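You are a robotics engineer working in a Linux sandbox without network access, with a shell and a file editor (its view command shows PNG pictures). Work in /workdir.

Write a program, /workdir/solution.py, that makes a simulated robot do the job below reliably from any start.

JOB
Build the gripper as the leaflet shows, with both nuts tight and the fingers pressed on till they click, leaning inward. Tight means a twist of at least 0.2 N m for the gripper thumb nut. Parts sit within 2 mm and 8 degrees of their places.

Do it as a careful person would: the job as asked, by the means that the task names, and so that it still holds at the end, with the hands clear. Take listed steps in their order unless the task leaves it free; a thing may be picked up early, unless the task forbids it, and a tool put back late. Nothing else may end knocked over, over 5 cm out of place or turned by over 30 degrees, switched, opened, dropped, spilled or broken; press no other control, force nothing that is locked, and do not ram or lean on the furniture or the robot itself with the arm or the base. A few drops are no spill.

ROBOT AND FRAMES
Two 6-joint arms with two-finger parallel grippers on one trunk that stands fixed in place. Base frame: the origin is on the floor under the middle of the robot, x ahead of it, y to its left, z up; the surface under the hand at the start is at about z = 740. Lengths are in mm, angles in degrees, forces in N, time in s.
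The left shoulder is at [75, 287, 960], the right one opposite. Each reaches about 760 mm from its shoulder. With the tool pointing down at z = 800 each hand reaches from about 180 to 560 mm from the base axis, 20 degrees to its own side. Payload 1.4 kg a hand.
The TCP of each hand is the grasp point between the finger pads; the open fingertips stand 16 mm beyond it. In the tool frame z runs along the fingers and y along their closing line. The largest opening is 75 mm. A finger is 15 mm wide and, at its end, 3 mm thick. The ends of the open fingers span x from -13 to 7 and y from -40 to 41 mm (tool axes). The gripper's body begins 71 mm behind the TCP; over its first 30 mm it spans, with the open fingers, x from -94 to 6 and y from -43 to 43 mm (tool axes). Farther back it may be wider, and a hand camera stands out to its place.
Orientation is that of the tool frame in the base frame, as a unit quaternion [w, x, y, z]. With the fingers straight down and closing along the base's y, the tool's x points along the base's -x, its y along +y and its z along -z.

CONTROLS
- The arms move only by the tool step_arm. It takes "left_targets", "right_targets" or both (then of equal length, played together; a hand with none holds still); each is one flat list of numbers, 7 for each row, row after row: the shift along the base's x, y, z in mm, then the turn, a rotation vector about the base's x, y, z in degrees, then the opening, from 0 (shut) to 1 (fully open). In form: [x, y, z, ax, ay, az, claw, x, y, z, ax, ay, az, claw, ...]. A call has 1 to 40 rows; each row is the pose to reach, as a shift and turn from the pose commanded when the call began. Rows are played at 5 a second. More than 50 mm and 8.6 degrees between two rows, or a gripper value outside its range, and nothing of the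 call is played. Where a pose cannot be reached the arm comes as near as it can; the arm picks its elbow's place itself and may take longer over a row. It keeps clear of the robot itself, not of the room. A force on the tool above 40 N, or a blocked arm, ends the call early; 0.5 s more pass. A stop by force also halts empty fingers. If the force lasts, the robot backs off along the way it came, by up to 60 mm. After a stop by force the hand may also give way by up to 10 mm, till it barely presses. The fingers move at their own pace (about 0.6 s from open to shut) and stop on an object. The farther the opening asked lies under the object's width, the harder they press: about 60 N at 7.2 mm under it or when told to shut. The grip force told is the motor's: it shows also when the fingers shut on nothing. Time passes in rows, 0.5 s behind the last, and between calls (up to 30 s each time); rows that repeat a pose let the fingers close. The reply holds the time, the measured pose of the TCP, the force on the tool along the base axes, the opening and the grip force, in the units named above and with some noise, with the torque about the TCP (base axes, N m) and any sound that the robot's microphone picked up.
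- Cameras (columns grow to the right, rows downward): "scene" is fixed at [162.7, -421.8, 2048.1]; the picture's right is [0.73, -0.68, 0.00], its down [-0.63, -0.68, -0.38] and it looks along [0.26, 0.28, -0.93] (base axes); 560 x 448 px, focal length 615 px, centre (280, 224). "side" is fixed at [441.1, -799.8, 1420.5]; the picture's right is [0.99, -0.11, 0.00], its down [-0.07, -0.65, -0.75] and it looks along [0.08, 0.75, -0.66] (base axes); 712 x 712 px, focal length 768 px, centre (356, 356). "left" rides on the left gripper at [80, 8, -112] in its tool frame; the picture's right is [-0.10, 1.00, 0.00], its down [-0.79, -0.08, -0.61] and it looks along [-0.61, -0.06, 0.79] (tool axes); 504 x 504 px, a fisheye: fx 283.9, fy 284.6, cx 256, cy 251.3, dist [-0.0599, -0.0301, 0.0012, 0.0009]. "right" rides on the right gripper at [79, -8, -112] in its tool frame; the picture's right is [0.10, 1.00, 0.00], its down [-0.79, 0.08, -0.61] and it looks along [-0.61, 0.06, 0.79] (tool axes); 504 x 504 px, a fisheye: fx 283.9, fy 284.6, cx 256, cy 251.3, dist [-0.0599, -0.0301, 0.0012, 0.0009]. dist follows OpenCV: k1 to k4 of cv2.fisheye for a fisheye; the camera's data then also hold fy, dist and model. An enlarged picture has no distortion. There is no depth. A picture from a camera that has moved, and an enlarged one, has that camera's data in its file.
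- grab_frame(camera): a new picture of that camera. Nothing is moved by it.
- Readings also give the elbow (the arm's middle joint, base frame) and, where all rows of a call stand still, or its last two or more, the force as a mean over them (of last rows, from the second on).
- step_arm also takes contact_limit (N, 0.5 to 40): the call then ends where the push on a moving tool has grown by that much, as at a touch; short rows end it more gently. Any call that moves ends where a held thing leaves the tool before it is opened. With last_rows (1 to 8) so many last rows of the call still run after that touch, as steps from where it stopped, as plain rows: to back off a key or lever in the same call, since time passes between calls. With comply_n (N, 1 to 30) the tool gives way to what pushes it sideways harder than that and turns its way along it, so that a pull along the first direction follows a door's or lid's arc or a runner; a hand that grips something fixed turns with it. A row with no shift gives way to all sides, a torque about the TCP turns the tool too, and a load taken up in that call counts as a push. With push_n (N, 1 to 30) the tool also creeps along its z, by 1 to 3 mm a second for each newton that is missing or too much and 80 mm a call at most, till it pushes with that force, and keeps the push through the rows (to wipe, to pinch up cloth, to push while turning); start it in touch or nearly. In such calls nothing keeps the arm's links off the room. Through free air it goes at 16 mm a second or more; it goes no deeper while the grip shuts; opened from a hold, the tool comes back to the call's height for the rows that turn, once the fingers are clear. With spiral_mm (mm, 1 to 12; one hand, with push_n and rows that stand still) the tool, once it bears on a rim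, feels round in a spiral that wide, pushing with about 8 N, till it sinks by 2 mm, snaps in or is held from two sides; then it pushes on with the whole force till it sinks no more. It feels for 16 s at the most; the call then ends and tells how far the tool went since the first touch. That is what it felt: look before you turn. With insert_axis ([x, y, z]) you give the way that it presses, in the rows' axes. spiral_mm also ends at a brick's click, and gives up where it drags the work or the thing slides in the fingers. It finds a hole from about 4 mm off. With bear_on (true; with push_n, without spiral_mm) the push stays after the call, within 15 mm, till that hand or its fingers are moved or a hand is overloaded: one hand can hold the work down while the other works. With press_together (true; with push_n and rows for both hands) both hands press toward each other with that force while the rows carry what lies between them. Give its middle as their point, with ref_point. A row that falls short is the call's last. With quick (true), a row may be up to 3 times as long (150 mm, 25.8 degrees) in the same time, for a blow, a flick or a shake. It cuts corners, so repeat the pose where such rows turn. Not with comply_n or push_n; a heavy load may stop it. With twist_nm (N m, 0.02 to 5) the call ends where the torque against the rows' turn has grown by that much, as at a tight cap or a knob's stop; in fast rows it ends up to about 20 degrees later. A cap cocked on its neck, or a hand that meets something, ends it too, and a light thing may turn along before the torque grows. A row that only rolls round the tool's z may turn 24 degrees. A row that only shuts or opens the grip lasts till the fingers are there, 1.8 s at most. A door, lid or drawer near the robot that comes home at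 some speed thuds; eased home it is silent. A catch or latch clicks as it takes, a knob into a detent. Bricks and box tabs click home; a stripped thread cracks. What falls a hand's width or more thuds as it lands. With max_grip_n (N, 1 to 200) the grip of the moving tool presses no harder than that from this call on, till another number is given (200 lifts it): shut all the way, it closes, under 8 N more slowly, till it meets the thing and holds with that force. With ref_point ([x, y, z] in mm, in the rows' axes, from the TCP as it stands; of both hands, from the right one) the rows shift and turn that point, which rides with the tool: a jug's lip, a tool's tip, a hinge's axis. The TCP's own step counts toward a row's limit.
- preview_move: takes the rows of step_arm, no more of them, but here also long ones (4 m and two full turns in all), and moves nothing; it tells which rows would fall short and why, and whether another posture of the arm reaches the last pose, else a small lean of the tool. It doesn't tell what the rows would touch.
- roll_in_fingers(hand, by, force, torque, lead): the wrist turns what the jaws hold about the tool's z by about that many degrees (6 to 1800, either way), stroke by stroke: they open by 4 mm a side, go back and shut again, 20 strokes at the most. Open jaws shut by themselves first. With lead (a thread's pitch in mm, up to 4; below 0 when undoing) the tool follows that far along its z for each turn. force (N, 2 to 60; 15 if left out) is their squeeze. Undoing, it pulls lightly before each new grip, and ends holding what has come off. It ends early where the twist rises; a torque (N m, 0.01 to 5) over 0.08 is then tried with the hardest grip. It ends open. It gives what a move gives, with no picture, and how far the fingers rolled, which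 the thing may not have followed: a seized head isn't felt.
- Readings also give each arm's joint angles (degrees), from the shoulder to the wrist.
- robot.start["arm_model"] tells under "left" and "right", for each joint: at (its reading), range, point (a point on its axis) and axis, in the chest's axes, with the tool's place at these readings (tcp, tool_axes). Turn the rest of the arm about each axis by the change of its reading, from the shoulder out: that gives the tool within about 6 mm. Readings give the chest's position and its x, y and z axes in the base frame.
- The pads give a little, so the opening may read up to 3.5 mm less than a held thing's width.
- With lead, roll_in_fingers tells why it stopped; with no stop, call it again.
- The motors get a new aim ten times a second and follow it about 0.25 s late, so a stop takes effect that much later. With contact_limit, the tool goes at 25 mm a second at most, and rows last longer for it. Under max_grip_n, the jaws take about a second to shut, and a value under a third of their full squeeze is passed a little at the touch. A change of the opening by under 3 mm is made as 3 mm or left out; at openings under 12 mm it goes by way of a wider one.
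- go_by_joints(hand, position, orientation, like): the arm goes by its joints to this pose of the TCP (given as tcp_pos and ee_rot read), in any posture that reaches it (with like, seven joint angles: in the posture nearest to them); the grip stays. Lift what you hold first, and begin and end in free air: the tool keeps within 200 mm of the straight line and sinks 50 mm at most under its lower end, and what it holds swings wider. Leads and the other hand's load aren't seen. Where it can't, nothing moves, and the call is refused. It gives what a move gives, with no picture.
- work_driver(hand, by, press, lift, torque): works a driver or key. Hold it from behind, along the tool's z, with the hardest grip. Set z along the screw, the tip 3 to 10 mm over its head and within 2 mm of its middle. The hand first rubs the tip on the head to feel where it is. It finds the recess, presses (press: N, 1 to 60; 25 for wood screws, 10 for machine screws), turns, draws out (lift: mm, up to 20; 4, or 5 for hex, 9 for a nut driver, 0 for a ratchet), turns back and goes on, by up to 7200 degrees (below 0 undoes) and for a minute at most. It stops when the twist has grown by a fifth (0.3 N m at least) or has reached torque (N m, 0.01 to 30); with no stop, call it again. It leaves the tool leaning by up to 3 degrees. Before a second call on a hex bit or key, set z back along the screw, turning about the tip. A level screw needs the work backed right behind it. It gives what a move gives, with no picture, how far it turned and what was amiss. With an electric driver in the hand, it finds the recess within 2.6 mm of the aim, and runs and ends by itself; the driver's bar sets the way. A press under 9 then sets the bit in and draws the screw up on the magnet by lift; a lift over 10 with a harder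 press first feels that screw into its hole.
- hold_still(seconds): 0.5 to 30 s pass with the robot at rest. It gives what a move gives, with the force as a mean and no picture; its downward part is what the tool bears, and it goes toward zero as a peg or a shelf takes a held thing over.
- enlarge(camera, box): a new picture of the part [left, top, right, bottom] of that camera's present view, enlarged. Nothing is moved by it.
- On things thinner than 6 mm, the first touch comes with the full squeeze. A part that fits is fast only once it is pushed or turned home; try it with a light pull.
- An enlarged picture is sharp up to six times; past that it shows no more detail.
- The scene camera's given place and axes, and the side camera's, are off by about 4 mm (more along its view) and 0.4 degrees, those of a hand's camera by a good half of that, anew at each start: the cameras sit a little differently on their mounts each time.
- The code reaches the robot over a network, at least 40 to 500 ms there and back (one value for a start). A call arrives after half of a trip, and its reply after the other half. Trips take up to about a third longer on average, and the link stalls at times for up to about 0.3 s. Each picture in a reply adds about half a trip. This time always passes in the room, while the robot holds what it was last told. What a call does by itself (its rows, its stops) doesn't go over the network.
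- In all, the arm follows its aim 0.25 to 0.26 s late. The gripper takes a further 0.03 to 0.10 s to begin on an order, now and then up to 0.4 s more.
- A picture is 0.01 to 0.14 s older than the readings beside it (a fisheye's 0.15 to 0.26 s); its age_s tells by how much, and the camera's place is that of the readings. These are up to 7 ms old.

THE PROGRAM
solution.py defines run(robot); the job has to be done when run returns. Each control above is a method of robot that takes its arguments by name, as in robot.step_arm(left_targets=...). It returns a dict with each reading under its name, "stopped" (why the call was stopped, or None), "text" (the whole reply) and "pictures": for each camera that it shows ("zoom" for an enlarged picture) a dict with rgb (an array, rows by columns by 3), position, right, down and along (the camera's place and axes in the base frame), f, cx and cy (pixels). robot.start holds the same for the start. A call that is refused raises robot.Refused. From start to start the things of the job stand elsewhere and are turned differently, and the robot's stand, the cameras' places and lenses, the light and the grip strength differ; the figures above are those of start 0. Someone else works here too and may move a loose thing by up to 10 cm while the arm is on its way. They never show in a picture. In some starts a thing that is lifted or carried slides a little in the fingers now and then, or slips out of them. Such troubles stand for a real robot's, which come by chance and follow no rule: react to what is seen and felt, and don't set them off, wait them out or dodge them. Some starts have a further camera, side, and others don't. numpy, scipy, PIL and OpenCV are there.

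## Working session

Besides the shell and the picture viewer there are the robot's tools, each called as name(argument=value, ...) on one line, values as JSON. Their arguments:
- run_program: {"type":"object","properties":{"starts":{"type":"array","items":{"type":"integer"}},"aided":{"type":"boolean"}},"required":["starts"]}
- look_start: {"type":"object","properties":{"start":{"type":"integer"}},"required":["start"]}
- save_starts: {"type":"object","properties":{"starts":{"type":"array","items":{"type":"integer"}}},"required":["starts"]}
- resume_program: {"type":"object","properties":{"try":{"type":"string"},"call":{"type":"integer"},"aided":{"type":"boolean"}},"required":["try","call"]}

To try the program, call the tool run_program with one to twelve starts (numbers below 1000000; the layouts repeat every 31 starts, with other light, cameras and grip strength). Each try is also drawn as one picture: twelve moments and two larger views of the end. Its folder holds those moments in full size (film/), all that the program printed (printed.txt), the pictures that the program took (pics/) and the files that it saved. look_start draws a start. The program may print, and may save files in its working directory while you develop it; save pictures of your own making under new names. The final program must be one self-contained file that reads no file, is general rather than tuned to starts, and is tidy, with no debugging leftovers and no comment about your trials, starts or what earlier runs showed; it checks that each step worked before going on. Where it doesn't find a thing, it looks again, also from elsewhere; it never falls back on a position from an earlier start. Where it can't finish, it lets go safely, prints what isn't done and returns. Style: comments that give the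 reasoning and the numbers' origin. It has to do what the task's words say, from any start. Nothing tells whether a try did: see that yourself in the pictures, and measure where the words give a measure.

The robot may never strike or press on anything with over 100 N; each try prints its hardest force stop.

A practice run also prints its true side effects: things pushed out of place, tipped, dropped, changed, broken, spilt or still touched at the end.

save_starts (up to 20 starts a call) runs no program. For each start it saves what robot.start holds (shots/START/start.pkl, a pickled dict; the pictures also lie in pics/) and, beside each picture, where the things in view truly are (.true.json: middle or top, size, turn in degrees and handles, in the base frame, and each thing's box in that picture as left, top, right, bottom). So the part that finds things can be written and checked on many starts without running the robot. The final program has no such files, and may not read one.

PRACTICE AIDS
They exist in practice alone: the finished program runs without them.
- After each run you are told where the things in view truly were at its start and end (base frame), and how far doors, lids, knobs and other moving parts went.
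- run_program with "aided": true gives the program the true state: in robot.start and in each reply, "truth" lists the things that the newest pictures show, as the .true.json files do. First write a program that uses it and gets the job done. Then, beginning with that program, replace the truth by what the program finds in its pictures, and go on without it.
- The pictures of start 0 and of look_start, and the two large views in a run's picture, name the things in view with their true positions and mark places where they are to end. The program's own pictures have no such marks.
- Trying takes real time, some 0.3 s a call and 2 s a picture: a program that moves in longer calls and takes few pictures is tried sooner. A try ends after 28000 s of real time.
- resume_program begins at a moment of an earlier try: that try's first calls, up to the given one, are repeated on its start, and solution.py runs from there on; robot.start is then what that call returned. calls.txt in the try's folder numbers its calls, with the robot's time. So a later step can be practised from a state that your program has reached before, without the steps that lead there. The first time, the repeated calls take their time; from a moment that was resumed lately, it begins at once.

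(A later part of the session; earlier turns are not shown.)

run_program(starts=[1,2,34,68,107,23,150,215,267,306], aided=true)

```text
start 1: the program ran to its end; ended at 42 s after 33 calls; force stops 0; side effects: none; picture: runs/024_start1/film.png
truly, at the start (base frame, mm): gripper body middle [468.0, -120.0, 784.0], turned -74.0 degrees; servo motor middle [545.0, 80.0, 770.0], turned -90.0 degrees; guide frame middle [618.0, 145.0, 752.0], turned -90.0 degrees; brass pinion middle [546.0, 130.0, 749.0], turned -90.0 degrees; slotted cover middle [622.0, -345.0, 755.0], turned -90.0 degrees; brass spacer middle [545.0, 225.0, 750.0], turned -90.0 degrees; toothed slider middle [479.0, 166.0, 759.0], turned -90.0 degrees; rubber fingertip middle [540.0, -240.0, 757.0], turned -174.0 degrees; brass spacer middle [477.0, 225.0, 750.0], turned -90.0 degrees; toothed slider middle [479.0, 78.0, 759.0], turned -90.0 degrees; rubber fingertip middle [477.0, -350.0, 757.0], turned -90.0 degrees; gripper thumb nut middle [522.0, -401.0, 751.0], turned 162.0 degrees; gripper finger middle [521.0, -312.0, 754.0], turned -90.0 degrees; gripper thumb nut middle [566.0, -410.0, 751.0], turned -100.0 degrees; gripper finger middle [453.0, -290.0, 754.0], turned 167.0 degrees; gripper drive tray middle [550.0, 145.0, 746.0], turned -90.0 degrees
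truly, at the end (base frame, mm): gripper body middle [468.0, -120.0, 784.0], turned -74.0 degrees; servo motor middle [545.0, 80.0, 770.0], turned -90.0 degrees; guide frame middle [618.0, 145.0, 752.0], turned -90.0 degrees; brass pinion middle [546.0, 130.0, 749.0], turned -90.0 degrees; slotted cover middle [622.0, -345.0, 755.0], turned -90.0 degrees; brass spacer middle [545.0, 225.0, 750.0], turned -90.0 degrees; toothed slider middle [479.0, 166.0, 759.0], turned -90.0 degrees; rubber fingertip middle [540.0, -240.0, 757.0], turned -174.0 degrees; brass spacer middle [477.0, 225.0, 750.0], turned -90.0 degrees; toothed slider middle [479.0, 78.0, 759.0], turned -90.0 degrees; rubber fingertip middle [477.0, -350.0, 757.0], turned -90.0 degrees; gripper thumb nut middle [522.0, -401.0, 751.0], turned 162.0 degrees; gripper finger middle [521.0, -312.0, 754.0], turned -90.0 degrees; gripper thumb nut middle [566.0, -410.0, 751.0], turned -100.0 degrees; gripper finger middle [453.0, -290.0, 754.0], turned 167.0 degrees; gripper drive tray middle [550.0, 145.0, 746.0], turned -90.0 degrees
calls 33 real 50 cpu 2

start 2: the program ran to its end; ended at 39 s after 33 calls; force stops 0; side effects: none; picture: runs/024_start2/film.png
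truly, at the start (base frame, mm): gripper body middle [491.0, -91.0, 784.0], turned -16.0 degrees; servo motor middle [545.0, 130.0, 770.0], turned -90.0 degrees; guide frame middle [618.0, 195.0, 752.0], turned -90.0 degrees; brass pinion middle [545.0, 193.0, 749.0], turned -90.0 degrees; slotted cover middle [622.0, -295.0, 755.0], turned -90.0 degrees; brass spacer middle [545.0, 275.0, 750.0], turned -90.0 degrees; toothed slider middle [479.0, 216.0, 759.0], turned -90.0 degrees; rubber fingertip middle [557.0, -276.0, 757.0], turned 93.0 degrees; brass spacer middle [477.0, 275.0, 750.0], turned -90.0 degrees; toothed slider middle [479.0, 128.0, 759.0], turned -90.0 degrees; rubber fingertip middle [510.0, -297.0, 757.0], turned 167.0 degrees; gripper thumb nut middle [545.0, -370.0, 751.0], turned -90.0 degrees; gripper finger middle [468.0, -244.0, 754.0], turned -11.0 degrees; gripper thumb nut middle [500.0, -352.0, 751.0], turned -178.0 degrees; gripper finger middle [510.0, -242.0, 754.0], turned 84.0 degrees; gripper finger tray middle [550.0, -295.0, 746.0], turned -90.0 degrees
truly, at the end (base frame, mm): gripper body middle [491.0, -91.0, 784.0], turned -16.0 degrees; servo motor middle [545.0, 130.0, 770.0], turned -90.0 degrees; guide frame middle [618.0, 195.0, 752.0], turned -90.0 degrees; brass pinion middle [545.0, 193.0, 749.0], turned -90.0 degrees; slotted cover middle [622.0, -295.0, 755.0], turned -90.0 degrees; brass spacer middle [545.0, 275.0, 750.0], turned -90.0 degrees; toothed slider middle [479.0, 216.0, 759.0], turned -90.0 degrees; rubber fingertip middle [557.0, -276.0, 757.0], turned 93.0 degrees; brass spacer middle [477.0, 275.0, 750.0], turned -90.0 degrees; toothed slider middle [479.0, 128.0, 759.0], turned -90.0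 degrees; rubber fingertip middle [510.0, -297.0, 757.0], turned 167.0 degrees; gripper thumb nut middle [545.0, -370.0, 751.0], turned -90.0 degrees; gripper finger middle [468.0, -244.0, 754.0], turned -11.0 degrees; gripper thumb nut middle [500.0, -352.0, 751.0], turned -178.0 degrees; gripper finger middle [510.0, -242.0, 754.0], turned 84.0 degrees; gripper drive tray middle [550.0, 195.0, 746.0], turned -90.0 degrees
calls 33 real 49 cpu 2

start 34: the program ran to its end; ended at 45 s after 33 calls; force stops 0; side effects: none; picture: runs/024_start34/film.png
truly, at the start (base frame, mm): gripper body middle [478.0, -120.0, 784.0], turned 19.0 degrees; servo motor middle [553.0, 89.0, 770.0], turned -89.0 degrees; guide frame middle [625.0, 154.0, 752.0], turned -89.0 degrees; brass pinion middle [564.0, 178.0, 749.0], turned -2.0 degrees; slotted cover middle [633.0, -339.0, 755.0], turned -86.0 degrees; brass spacer middle [551.0, 234.0, 750.0], turned -89.0 degrees; toothed slider middle [509.0, 161.0, 759.0], turned -87.0 degrees; rubber fingertip middle [516.0, -380.0, 757.0], turned -151.0 degrees; brass spacer middle [483.0, 233.0, 750.0], turned -89.0 degrees; toothed slider middle [499.0, 95.0, 759.0], turned 4.0 degrees; rubber fingertip middle [494.0, -295.0, 757.0], turned -172.0 degrees; gripper thumb nut middle [561.0, -419.0, 751.0], turned -86.0 degrees; gripper finger middle [525.0, -268.0, 754.0], turned -46.0 degrees; gripper thumb nut middle [494.0, -424.0, 751.0], turned -86.0 degrees; gripper finger middle [456.0, -269.0, 754.0], turned -19.0 degrees; gripper finger tray middle [561.0, -344.0, 746.0], turned -86.0 degrees
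truly, at the end (base frame, mm): gripper body middle [478.0, -120.0, 784.0], turned 19.0 degrees; servo motor middle [553.0, 89.0, 770.0], turned -89.0 degrees; guide frame middle [625.0, 154.0, 752.0], turned -89.0 degrees; brass pinion middle [564.0, 178.0, 749.0], turned -2.0 degrees; slotted cover middle [633.0, -339.0, 755.0], turned -86.0 degrees; brass spacer middle [551.0, 234.0, 750.0], turned -89.0 degrees; toothed slider middle [509.0, 161.0, 759.0], turned -87.0 degrees; rubber fingertip middle [516.0, -380.0, 757.0], turned -151.0 degrees; brass spacer middle [483.0, 233.0, 750.0], turned -89.0 degrees; toothed slider middle [499.0, 95.0, 759.0], turned 4.0 degrees; rubber fingertip middle [494.0, -295.0, 757.0], turned -172.0 degrees; gripper thumb nut middle [561.0, -419.0, 751.0], turned -86.0 degrees; gripper finger middle [525.0, -268.0, 754.0], turned -46.0 degrees; gripper thumb nut middle [494.0, -424.0, 751.0], turned -86.0 degrees; gripper finger middle [456.0, -269.0, 754.0], turned -19.0 degrees; gripper drive tray middle [557.0, 154.0, 746.0], turned -89.0 degrees
calls 33 real 62 cpu 2

start 68: the program ran to its end; ended at 35 s after 33 calls; force stops 0; side effects: none; picture: runs/024_start68/film.png
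truly, at the start (base frame, mm): gripper body middle [524.0, -119.0, 784.0], turned 163.0 degrees; servo motor middle [545.0, 80.0, 770.0], turned -90.0 degrees; guide frame middle [618.0, 145.0, 752.0], turned -90.0 degrees; brass pinion middle [547.0, 154.0, 749.0], turned 77.0 degrees; slotted cover middle [622.0, -345.0, 755.0], turned -90.0 degrees; brass spacer middle [545.0, 225.0, 750.0], turned -90.0 degrees; toothed slider middle [479.0, 166.0, 759.0], turned -90.0 degrees; rubber fingertip middle [506.0, -379.0, 757.0], turned -112.0 degrees; brass spacer middle [477.0, 225.0, 750.0], turned -90.0 degrees; toothed slider middle [462.0, 74.0, 759.0], turned -43.0 degrees; rubber fingertip middle [519.0, -252.0, 757.0], turned -130.0 degrees; gripper thumb nut middle [545.0, -420.0, 751.0], turned -90.0 degrees; gripper finger middle [549.0, -310.0, 754.0], turned 56.0 degrees; gripper thumb nut middle [477.0, -420.0, 751.0], turned -90.0 degrees; gripper finger middle [477.0, -277.0, 772.0], turned -90.0 degrees; gripper drive tray middle [550.0, 145.0, 746.0], turned -90.0 degrees
truly, at the end (base frame, mm): gripper body middle [524.0, -119.0, 784.0], turned 163.0 degrees; servo motor middle [545.0, 80.0, 770.0], turned -90.0 degrees; guide frame middle [618.0, 145.0, 752.0], turned -90.0 degrees; brass pinion middle [547.0, 154.0, 749.0], turned 77.0 degrees; slotted cover middle [622.0, -345.0, 755.0], turned -90.0 degrees; brass spacer middle [545.0, 225.0, 750.0], turned -90.0 degrees; toothed slider middle [479.0, 166.0, 759.0], turned -90.0 degrees; rubber fingertip middle [506.0, -379.0, 757.0], turned -112.0 degrees; brass spacer middle [477.0, 225.0, 750.0], turned -90.0 degrees; toothed slider middle [462.0, 74.0, 759.0], turned -43.0 degrees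; rubber fingertip middle [519.0, -252.0, 757.0], turned -130.0 degrees; gripper thumb nut middle [545.0, -420.0, 751.0], turned -90.0 degrees; gripper finger middle [549.0, -310.0, 754.0], turned 56.0 degrees; gripper thumb nut middle [477.0, -420.0, 751.0], turned -90.0 degrees; gripper finger middle [477.0, -277.0, 772.0], turned -90.0 degrees; gripper drive tray middle [550.0, 145.0, 746.0], turned -90.0 degrees
calls 33 real 52 cpu 2

start 107: the program ran to its end; ended at 41 s after 33 calls; force stops 0; side effects: none; picture: runs/024_start107/film.png
truly, at the start (base frame, mm): gripper body middle [549.0, -28.0, 784.0], turned 173.0 degrees; servo motor middle [545.0, 180.0, 770.0], turned -90.0 degrees; guide frame middle [618.0, 245.0, 752.0], turned -90.0 degrees; brass pinion middle [545.0, 243.0, 749.0], turned -90.0 degrees; slotted cover middle [622.0, -245.0, 755.0], turned -90.0 degrees; brass spacer middle [545.0, 325.0, 750.0], turned -90.0 degrees; toothed slider middle [479.0, 266.0, 759.0], turned -90.0 degrees; rubber fingertip middle [442.0, -193.0, 757.0], turned -74.0 degrees; brass spacer middle [477.0, 325.0, 750.0], turned -90.0 degrees; toothed slider middle [479.0, 178.0, 759.0], turned -90.0 degrees; rubber fingertip middle [541.0, -284.0, 757.0], turned 116.0 degrees; gripper thumb nut middle [545.0, -320.0, 751.0], turned -90.0 degrees; gripper finger middle [557.0, -214.0, 754.0], turned 80.0 degrees; gripper thumb nut middle [477.0, -320.0, 751.0], turned -90.0 degrees; gripper finger middle [463.0, -152.0, 754.0], turned 83.0 degrees; gripper drive tray middle [550.0, 245.0, 746.0], turned -90.0 degrees
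truly, at the end (base frame, mm): gripper body middle [549.0, -28.0, 784.0], turned 173.0 degrees; servo motor middle [545.0, 180.0, 770.0], turned -90.0 degrees; guide frame middle [618.0, 245.0, 752.0], turned -90.0 degrees; brass pinion middle [545.0, 243.0, 749.0], turned -90.0 degrees; slotted cover middle [622.0, -245.0, 755.0], turned -90.0 degrees; brass spacer middle [545.0, 325.0, 750.0], turned -90.0 degrees; toothed slider middle [479.0, 266.0, 759.0], turned -90.0 degrees; rubber fingertip middle [442.0, -193.0, 757.0], turned -74.0 degrees; brass spacer middle [477.0, 325.0, 750.0], turned -90.0 degrees; toothed slider middle [479.0, 178.0, 759.0], turned -90.0 degrees; rubber fingertip middle [541.0, -284.0, 757.0], turned 116.0 degrees; gripper thumb nut middle [545.0, -320.0, 751.0], turned -90.0 degrees; gripper finger middle [557.0, -214.0, 754.0], turned 80.0 degrees; gripper thumb nut middle [477.0, -320.0, 751.0], turned -90.0 degrees; gripper finger middle [463.0, -152.0, 754.0], turned 83.0 degrees
calls 33 real 52 cpu 2

start 23: the program ran to its end; ended at 43 s after 33 calls; force stops 0; side effects: none; picture: runs/024_start23/film.png
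truly, at the start (base frame, mm): gripper body middle [540.0, 18.0, 784.0], turned -79.0 degrees; servo motor middle [539.0, 168.0, 770.0], turned 163.0 degrees; guide frame middle [618.0, 245.0, 752.0], turned -90.0 degrees; brass pinion middle [540.0, 263.0, 749.0], turned -92.0 degrees; slotted cover middle [626.0, -247.0, 755.0], turned -91.0 degrees; brass spacer middle [545.0, 325.0, 750.0], turned -90.0 degrees; toothed slider middle [479.0, 266.0, 759.0], turned -90.0 degrees; rubber fingertip middle [481.0, -340.0, 757.0], turned 54.0 degrees; brass spacer middle [477.0, 325.0, 750.0], turned -90.0 degrees; toothed slider middle [479.0, 178.0, 759.0], turned -90.0 degrees; rubber fingertip middle [478.0, -230.0, 757.0], turned 11.0 degrees; gripper thumb nut middle [549.0, -321.0, 751.0], turned -91.0 degrees; gripper finger middle [571.0, -162.0, 754.0], turned 65.0 degrees; gripper thumb nut middle [501.0, -289.0, 751.0], turned 109.0 degrees; gripper finger middle [504.0, -180.0, 754.0], turned 158.0 degrees; gripper finger tray middle [554.0, -246.0, 746.0], turned -91.0 degrees
truly, at the end (base frame, mm): gripper body middle [540.0, 18.0, 784.0], turned -79.0 degrees; servo motor middle [539.0, 168.0, 770.0], turned 163.0 degrees; guide frame middle [618.0, 245.0, 752.0], turned -90.0 degrees; brass pinion middle [540.0, 263.0, 749.0], turned -92.0 degrees; slotted cover middle [626.0, -247.0, 755.0], turned -91.0 degrees; brass spacer middle [545.0, 325.0, 750.0], turned -90.0 degrees; toothed slider middle [479.0, 266.0, 759.0], turned -90.0 degrees; rubber fingertip middle [481.0, -340.0, 757.0], turned 54.0 degrees; brass spacer middle [477.0, 325.0, 750.0], turned -90.0 degrees; toothed slider middle [479.0, 178.0, 759.0], turned -90.0 degrees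; rubber fingertip middle [478.0, -230.0, 757.0], turned 11.0 degrees; gripper thumb nut middle [549.0, -321.0, 751.0], turned -91.0 degrees; gripper finger middle [571.0, -162.0, 754.0], turned 65.0 degrees; gripper thumb nut middle [501.0, -289.0, 751.0], turned 109.0 degrees; gripper finger middle [504.0, -180.0, 754.0], turned 158.0 degrees
calls 33 real 53 cpu 2

start 150: the program ran to its end; ended at 32 s after 33 calls; force stops 0; side effects: none; picture: runs/024_start150/film.png
truly, at the start (base frame, mm): gripper body middle [544.0, -105.0, 784.0], turned -162.0 degrees; servo motor middle [531.0, 97.0, 770.0], turned -104.0 degrees; guide frame middle [618.0, 145.0, 752.0], turned -90.0 degrees; brass pinion middle [529.0, 167.0, 749.0], turned 39.0 degrees; slotted cover middle [622.0, -345.0, 755.0], turned -90.0 degrees; brass spacer middle [545.0, 225.0, 750.0], turned -90.0 degrees; toothed slider middle [479.0, 166.0, 759.0], turned -90.0 degrees; rubber fingertip middle [495.0, -284.0, 757.0], turned 131.0 degrees; brass spacer middle [477.0, 225.0, 750.0], turned -90.0 degrees; toothed slider middle [479.0, 78.0, 759.0], turned -90.0 degrees; rubber fingertip middle [529.0, -355.0, 757.0], turned 94.0 degrees; gripper thumb nut middle [553.0, -404.0, 751.0], turned -102.0 degrees; gripper finger middle [531.0, -303.0, 754.0], turned -81.0 degrees; gripper thumb nut middle [536.0, -249.0, 751.0], turned -83.0 degrees; gripper finger middle [454.0, -267.0, 754.0], turned 177.0 degrees; gripper drive tray middle [550.0, 145.0, 746.0], turned -90.0 degrees
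truly, at the end (base frame, mm): gripper body middle [544.0, -105.0, 784.0], turned -162.0 degrees; servo motor middle [531.0, 97.0, 770.0], turned -104.0 degrees; guide frame middle [618.0, 145.0, 752.0], turned -90.0 degrees; brass pinion middle [529.0, 167.0, 749.0], turned 39.0 degrees; slotted cover middle [622.0, -345.0, 755.0], turned -90.0 degrees; brass spacer middle [545.0, 225.0, 750.0], turned -90.0 degrees; toothed slider middle [479.0, 166.0, 759.0], turned -90.0 degrees; rubber fingertip middle [495.0, -284.0, 757.0], turned 131.0 degrees; brass spacer middle [477.0, 225.0, 750.0], turned -90.0 degrees; toothed slider middle [479.0, 78.0, 759.0], turned -90.0 degrees; rubber fingertip middle [529.0, -355.0, 757.0], turned 94.0 degrees; gripper thumb nut middle [553.0, -404.0, 751.0], turned -102.0 degrees; gripper finger middle [531.0, -303.0, 754.0], turned -81.0 degrees; gripper thumb nut middle [536.0, -249.0, 751.0], turned -83.0 degrees; gripper finger middle [454.0, -267.0, 754.0], turned 177.0 degrees; gripper drive tray middle [550.0, 145.0, 746.0], turned -90.0 degrees
calls 33 real 42 cpu 2

start 215: the program ran to its end; ended at 30 s after 33 calls; force stops 0; side effects: none; picture: runs/024_start215/film.png
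truly, at the start (base frame, mm): gripper body middle [525.0, -102.0, 784.0], turned -26.0 degrees; servo motor middle [536.0, 117.0, 770.0], turned 72.0 degrees; guide frame middle [618.0, 145.0, 752.0], turned -90.0 degrees; brass pinion middle [546.0, 172.0, 749.0], turned 139.0 degrees; slotted cover middle [622.0, -345.0, 755.0], turned -90.0 degrees; brass spacer middle [545.0, 225.0, 750.0], turned -90.0 degrees; toothed slider middle [479.0, 166.0, 759.0], turned -90.0 degrees; rubber fingertip middle [538.0, -321.0, 757.0], turned -177.0 degrees; brass spacer middle [477.0, 225.0, 750.0], turned -90.0 degrees; toothed slider middle [479.0, 78.0, 759.0], turned -90.0 degrees; rubber fingertip middle [436.0, -282.0, 757.0], turned -180.0 degrees; gripper thumb nut middle [545.0, -420.0, 751.0], turned -90.0 degrees; gripper finger middle [536.0, -362.0, 754.0], turned 143.0 degrees; gripper thumb nut middle [477.0, -420.0, 751.0], turned -90.0 degrees; gripper finger middle [543.0, -263.0, 754.0], turned -145.0 degrees; gripper drive tray middle [550.0, 145.0, 746.0], turned -90.0 degrees
truly, at the end (base frame, mm): gripper body middle [525.0, -102.0, 784.0], turned -26.0 degrees; servo motor middle [536.0, 117.0, 770.0], turned 72.0 degrees; guide frame middle [618.0, 145.0, 752.0], turned -90.0 degrees; brass pinion middle [546.0, 172.0, 749.0], turned 139.0 degrees; slotted cover middle [622.0, -345.0, 755.0], turned -90.0 degrees; brass spacer middle [545.0, 225.0, 750.0], turned -90.0 degrees; toothed slider middle [479.0, 166.0, 759.0], turned -90.0 degrees; rubber fingertip middle [538.0, -321.0, 757.0], turned -177.0 degrees; brass spacer middle [477.0, 225.0, 750.0], turned -90.0 degrees; toothed slider middle [479.0, 78.0, 759.0], turned -90.0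 degrees; rubber fingertip middle [436.0, -282.0, 757.0], turned -180.0 degrees; gripper thumb nut middle [545.0, -420.0, 751.0], turned -90.0 degrees; gripper finger middle [536.0, -362.0, 754.0], turned 143.0 degrees; gripper thumb nut middle [477.0, -420.0, 751.0], turned -90.0 degrees; gripper finger middle [543.0, -263.0, 754.0], turned -145.0 degrees; gripper drive tray middle [550.0, 145.0, 746.0], turned -90.0 degrees
calls 33 real 44 cpu 2

start 267: the program ran to its end; ended at 38 s after 33 calls; force stops 0; side effects: none; picture: runs/024_start267/film.png
truly, at the start (base frame, mm): gripper body middle [533.0, 90.0, 784.0], turned 123.0 degrees; servo motor middle [545.0, 280.0, 770.0], turned -90.0 degrees; guide frame middle [618.0, 345.0, 752.0], turned -90.0 degrees; brass pinion middle [559.0, 343.0, 749.0], turned 165.0 degrees; slotted cover middle [622.0, -145.0, 755.0], turned -90.0 degrees; brass spacer middle [545.0, 425.0, 750.0], turned -90.0 degrees; toothed slider middle [479.0, 366.0, 759.0], turned -90.0 degrees; rubber fingertip middle [509.0, -71.0, 757.0], turned -164.0 degrees; brass spacer middle [477.0, 425.0, 750.0], turned -90.0 degrees; toothed slider middle [479.0, 278.0, 759.0], turned -90.0 degrees; rubber fingertip middle [549.0, -117.0, 757.0], turned 72.0 degrees; gripper thumb nut middle [583.0, -41.0, 751.0], turned 77.0 degrees; gripper finger middle [545.0, -77.0, 772.0], turned -90.0 degrees; gripper thumb nut middle [560.0, -236.0, 751.0], turned 144.0 degrees; gripper finger middle [487.0, -119.0, 754.0], turned -115.0 degrees; gripper finger tray middle [550.0, -145.0, 746.0], turned -90.0 degrees
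truly, at the end (base frame, mm): gripper body middle [533.0, 90.0, 784.0], turned 123.0 degrees; servo motor middle [545.0, 280.0, 770.0], turned -90.0 degrees; guide frame middle [618.0, 345.0, 752.0], turned -90.0 degrees; brass pinion middle [559.0, 343.0, 749.0], turned 165.0 degrees; slotted cover middle [622.0, -145.0, 755.0], turned -90.0 degrees; brass spacer middle [545.0, 425.0, 750.0], turned -90.0 degrees; toothed slider middle [479.0, 366.0, 759.0], turned -90.0 degrees; rubber fingertip middle [509.0, -71.0, 757.0], turned -164.0 degrees; brass spacer middle [477.0, 425.0, 750.0], turned -90.0 degrees; toothed slider middle [479.0, 278.0, 759.0], turned -90.0 degrees; rubber fingertip middle [549.0, -117.0, 757.0], turned 72.0 degrees; gripper thumb nut middle [583.0, -41.0, 751.0], turned 77.0 degrees; gripper finger middle [545.0, -77.0, 772.0], turned -90.0 degrees; gripper thumb nut middle [560.0, -236.0, 751.0], turned 144.0 degrees; gripper finger middle [487.0, -119.0, 754.0], turned -115.0 degrees; gripper finger tray middle [550.0, -145.0, 746.0], turned -90.0 degrees
calls 33 real 46 cpu 2

start 306: the program ran to its end; ended at 30 s after 33 calls; force stops 0; side effects: none; picture: runs/024_start306/film.png
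truly, at the start (base frame, mm): gripper body middle [562.0, 6.0, 784.0], turned 68.0 degrees; servo motor middle [533.0, 167.0, 770.0], turned -103.0 degrees; guide frame middle [618.0, 245.0, 752.0], turned -90.0 degrees; brass pinion middle [545.0, 243.0, 749.0], turned -90.0 degrees; slotted cover middle [622.0, -245.0, 755.0], turned -90.0 degrees; brass spacer middle [545.0, 325.0, 750.0], turned -90.0 degrees; toothed slider middle [479.0, 266.0, 759.0], turned -90.0 degrees; rubber fingertip middle [571.0, -297.0, 757.0], turned 176.0 degrees; brass spacer middle [477.0, 325.0, 750.0], turned -90.0 degrees; toothed slider middle [450.0, 167.0, 759.0], turned -44.0 degrees; rubber fingertip middle [557.0, -140.0, 757.0], turned 179.0 degrees; gripper thumb nut middle [505.0, -151.0, 751.0], turned 101.0 degrees; gripper finger middle [545.0, -177.0, 772.0], turned -90.0 degrees; gripper thumb nut middle [483.0, -291.0, 751.0], turned -14.0 degrees; gripper finger middle [454.0, -190.0, 754.0], turned -117.0 degrees; gripper finger tray middle [550.0, -245.0, 746.0], turned -90.0 degrees
truly, at the end (base frame, mm): gripper body middle [562.0, 6.0, 784.0], turned 68.0 degrees; servo motor middle [533.0, 167.0, 770.0], turned -103.0 degrees; guide frame middle [618.0, 245.0, 752.0], turned -90.0 degrees; brass pinion middle [545.0, 243.0, 749.0], turned -90.0 degrees; slotted cover middle [622.0, -245.0, 755.0], turned -90.0 degrees; brass spacer middle [545.0, 325.0, 750.0], turned -90.0 degrees; toothed slider middle [479.0, 266.0, 759.0], turned -90.0 degrees; rubber fingertip middle [571.0, -297.0, 757.0], turned 176.0 degrees; brass spacer middle [477.0, 325.0, 750.0], turned -90.0 degrees; toothed slider middle [450.0, 167.0, 759.0], turned -44.0 degrees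; rubber fingertip middle [557.0, -140.0, 757.0], turned 179.0 degrees; gripper thumb nut middle [505.0, -151.0, 751.0], turned 101.0 degrees; gripper finger middle [545.0, -177.0, 772.0], turned -90.0 degrees; gripper thumb nut middle [483.0, -291.0, 751.0], turned -14.0 degrees; gripper finger middle [454.0, -190.0, 754.0], turned -117.0 degrees
calls 33 real 46 cpu 2
```

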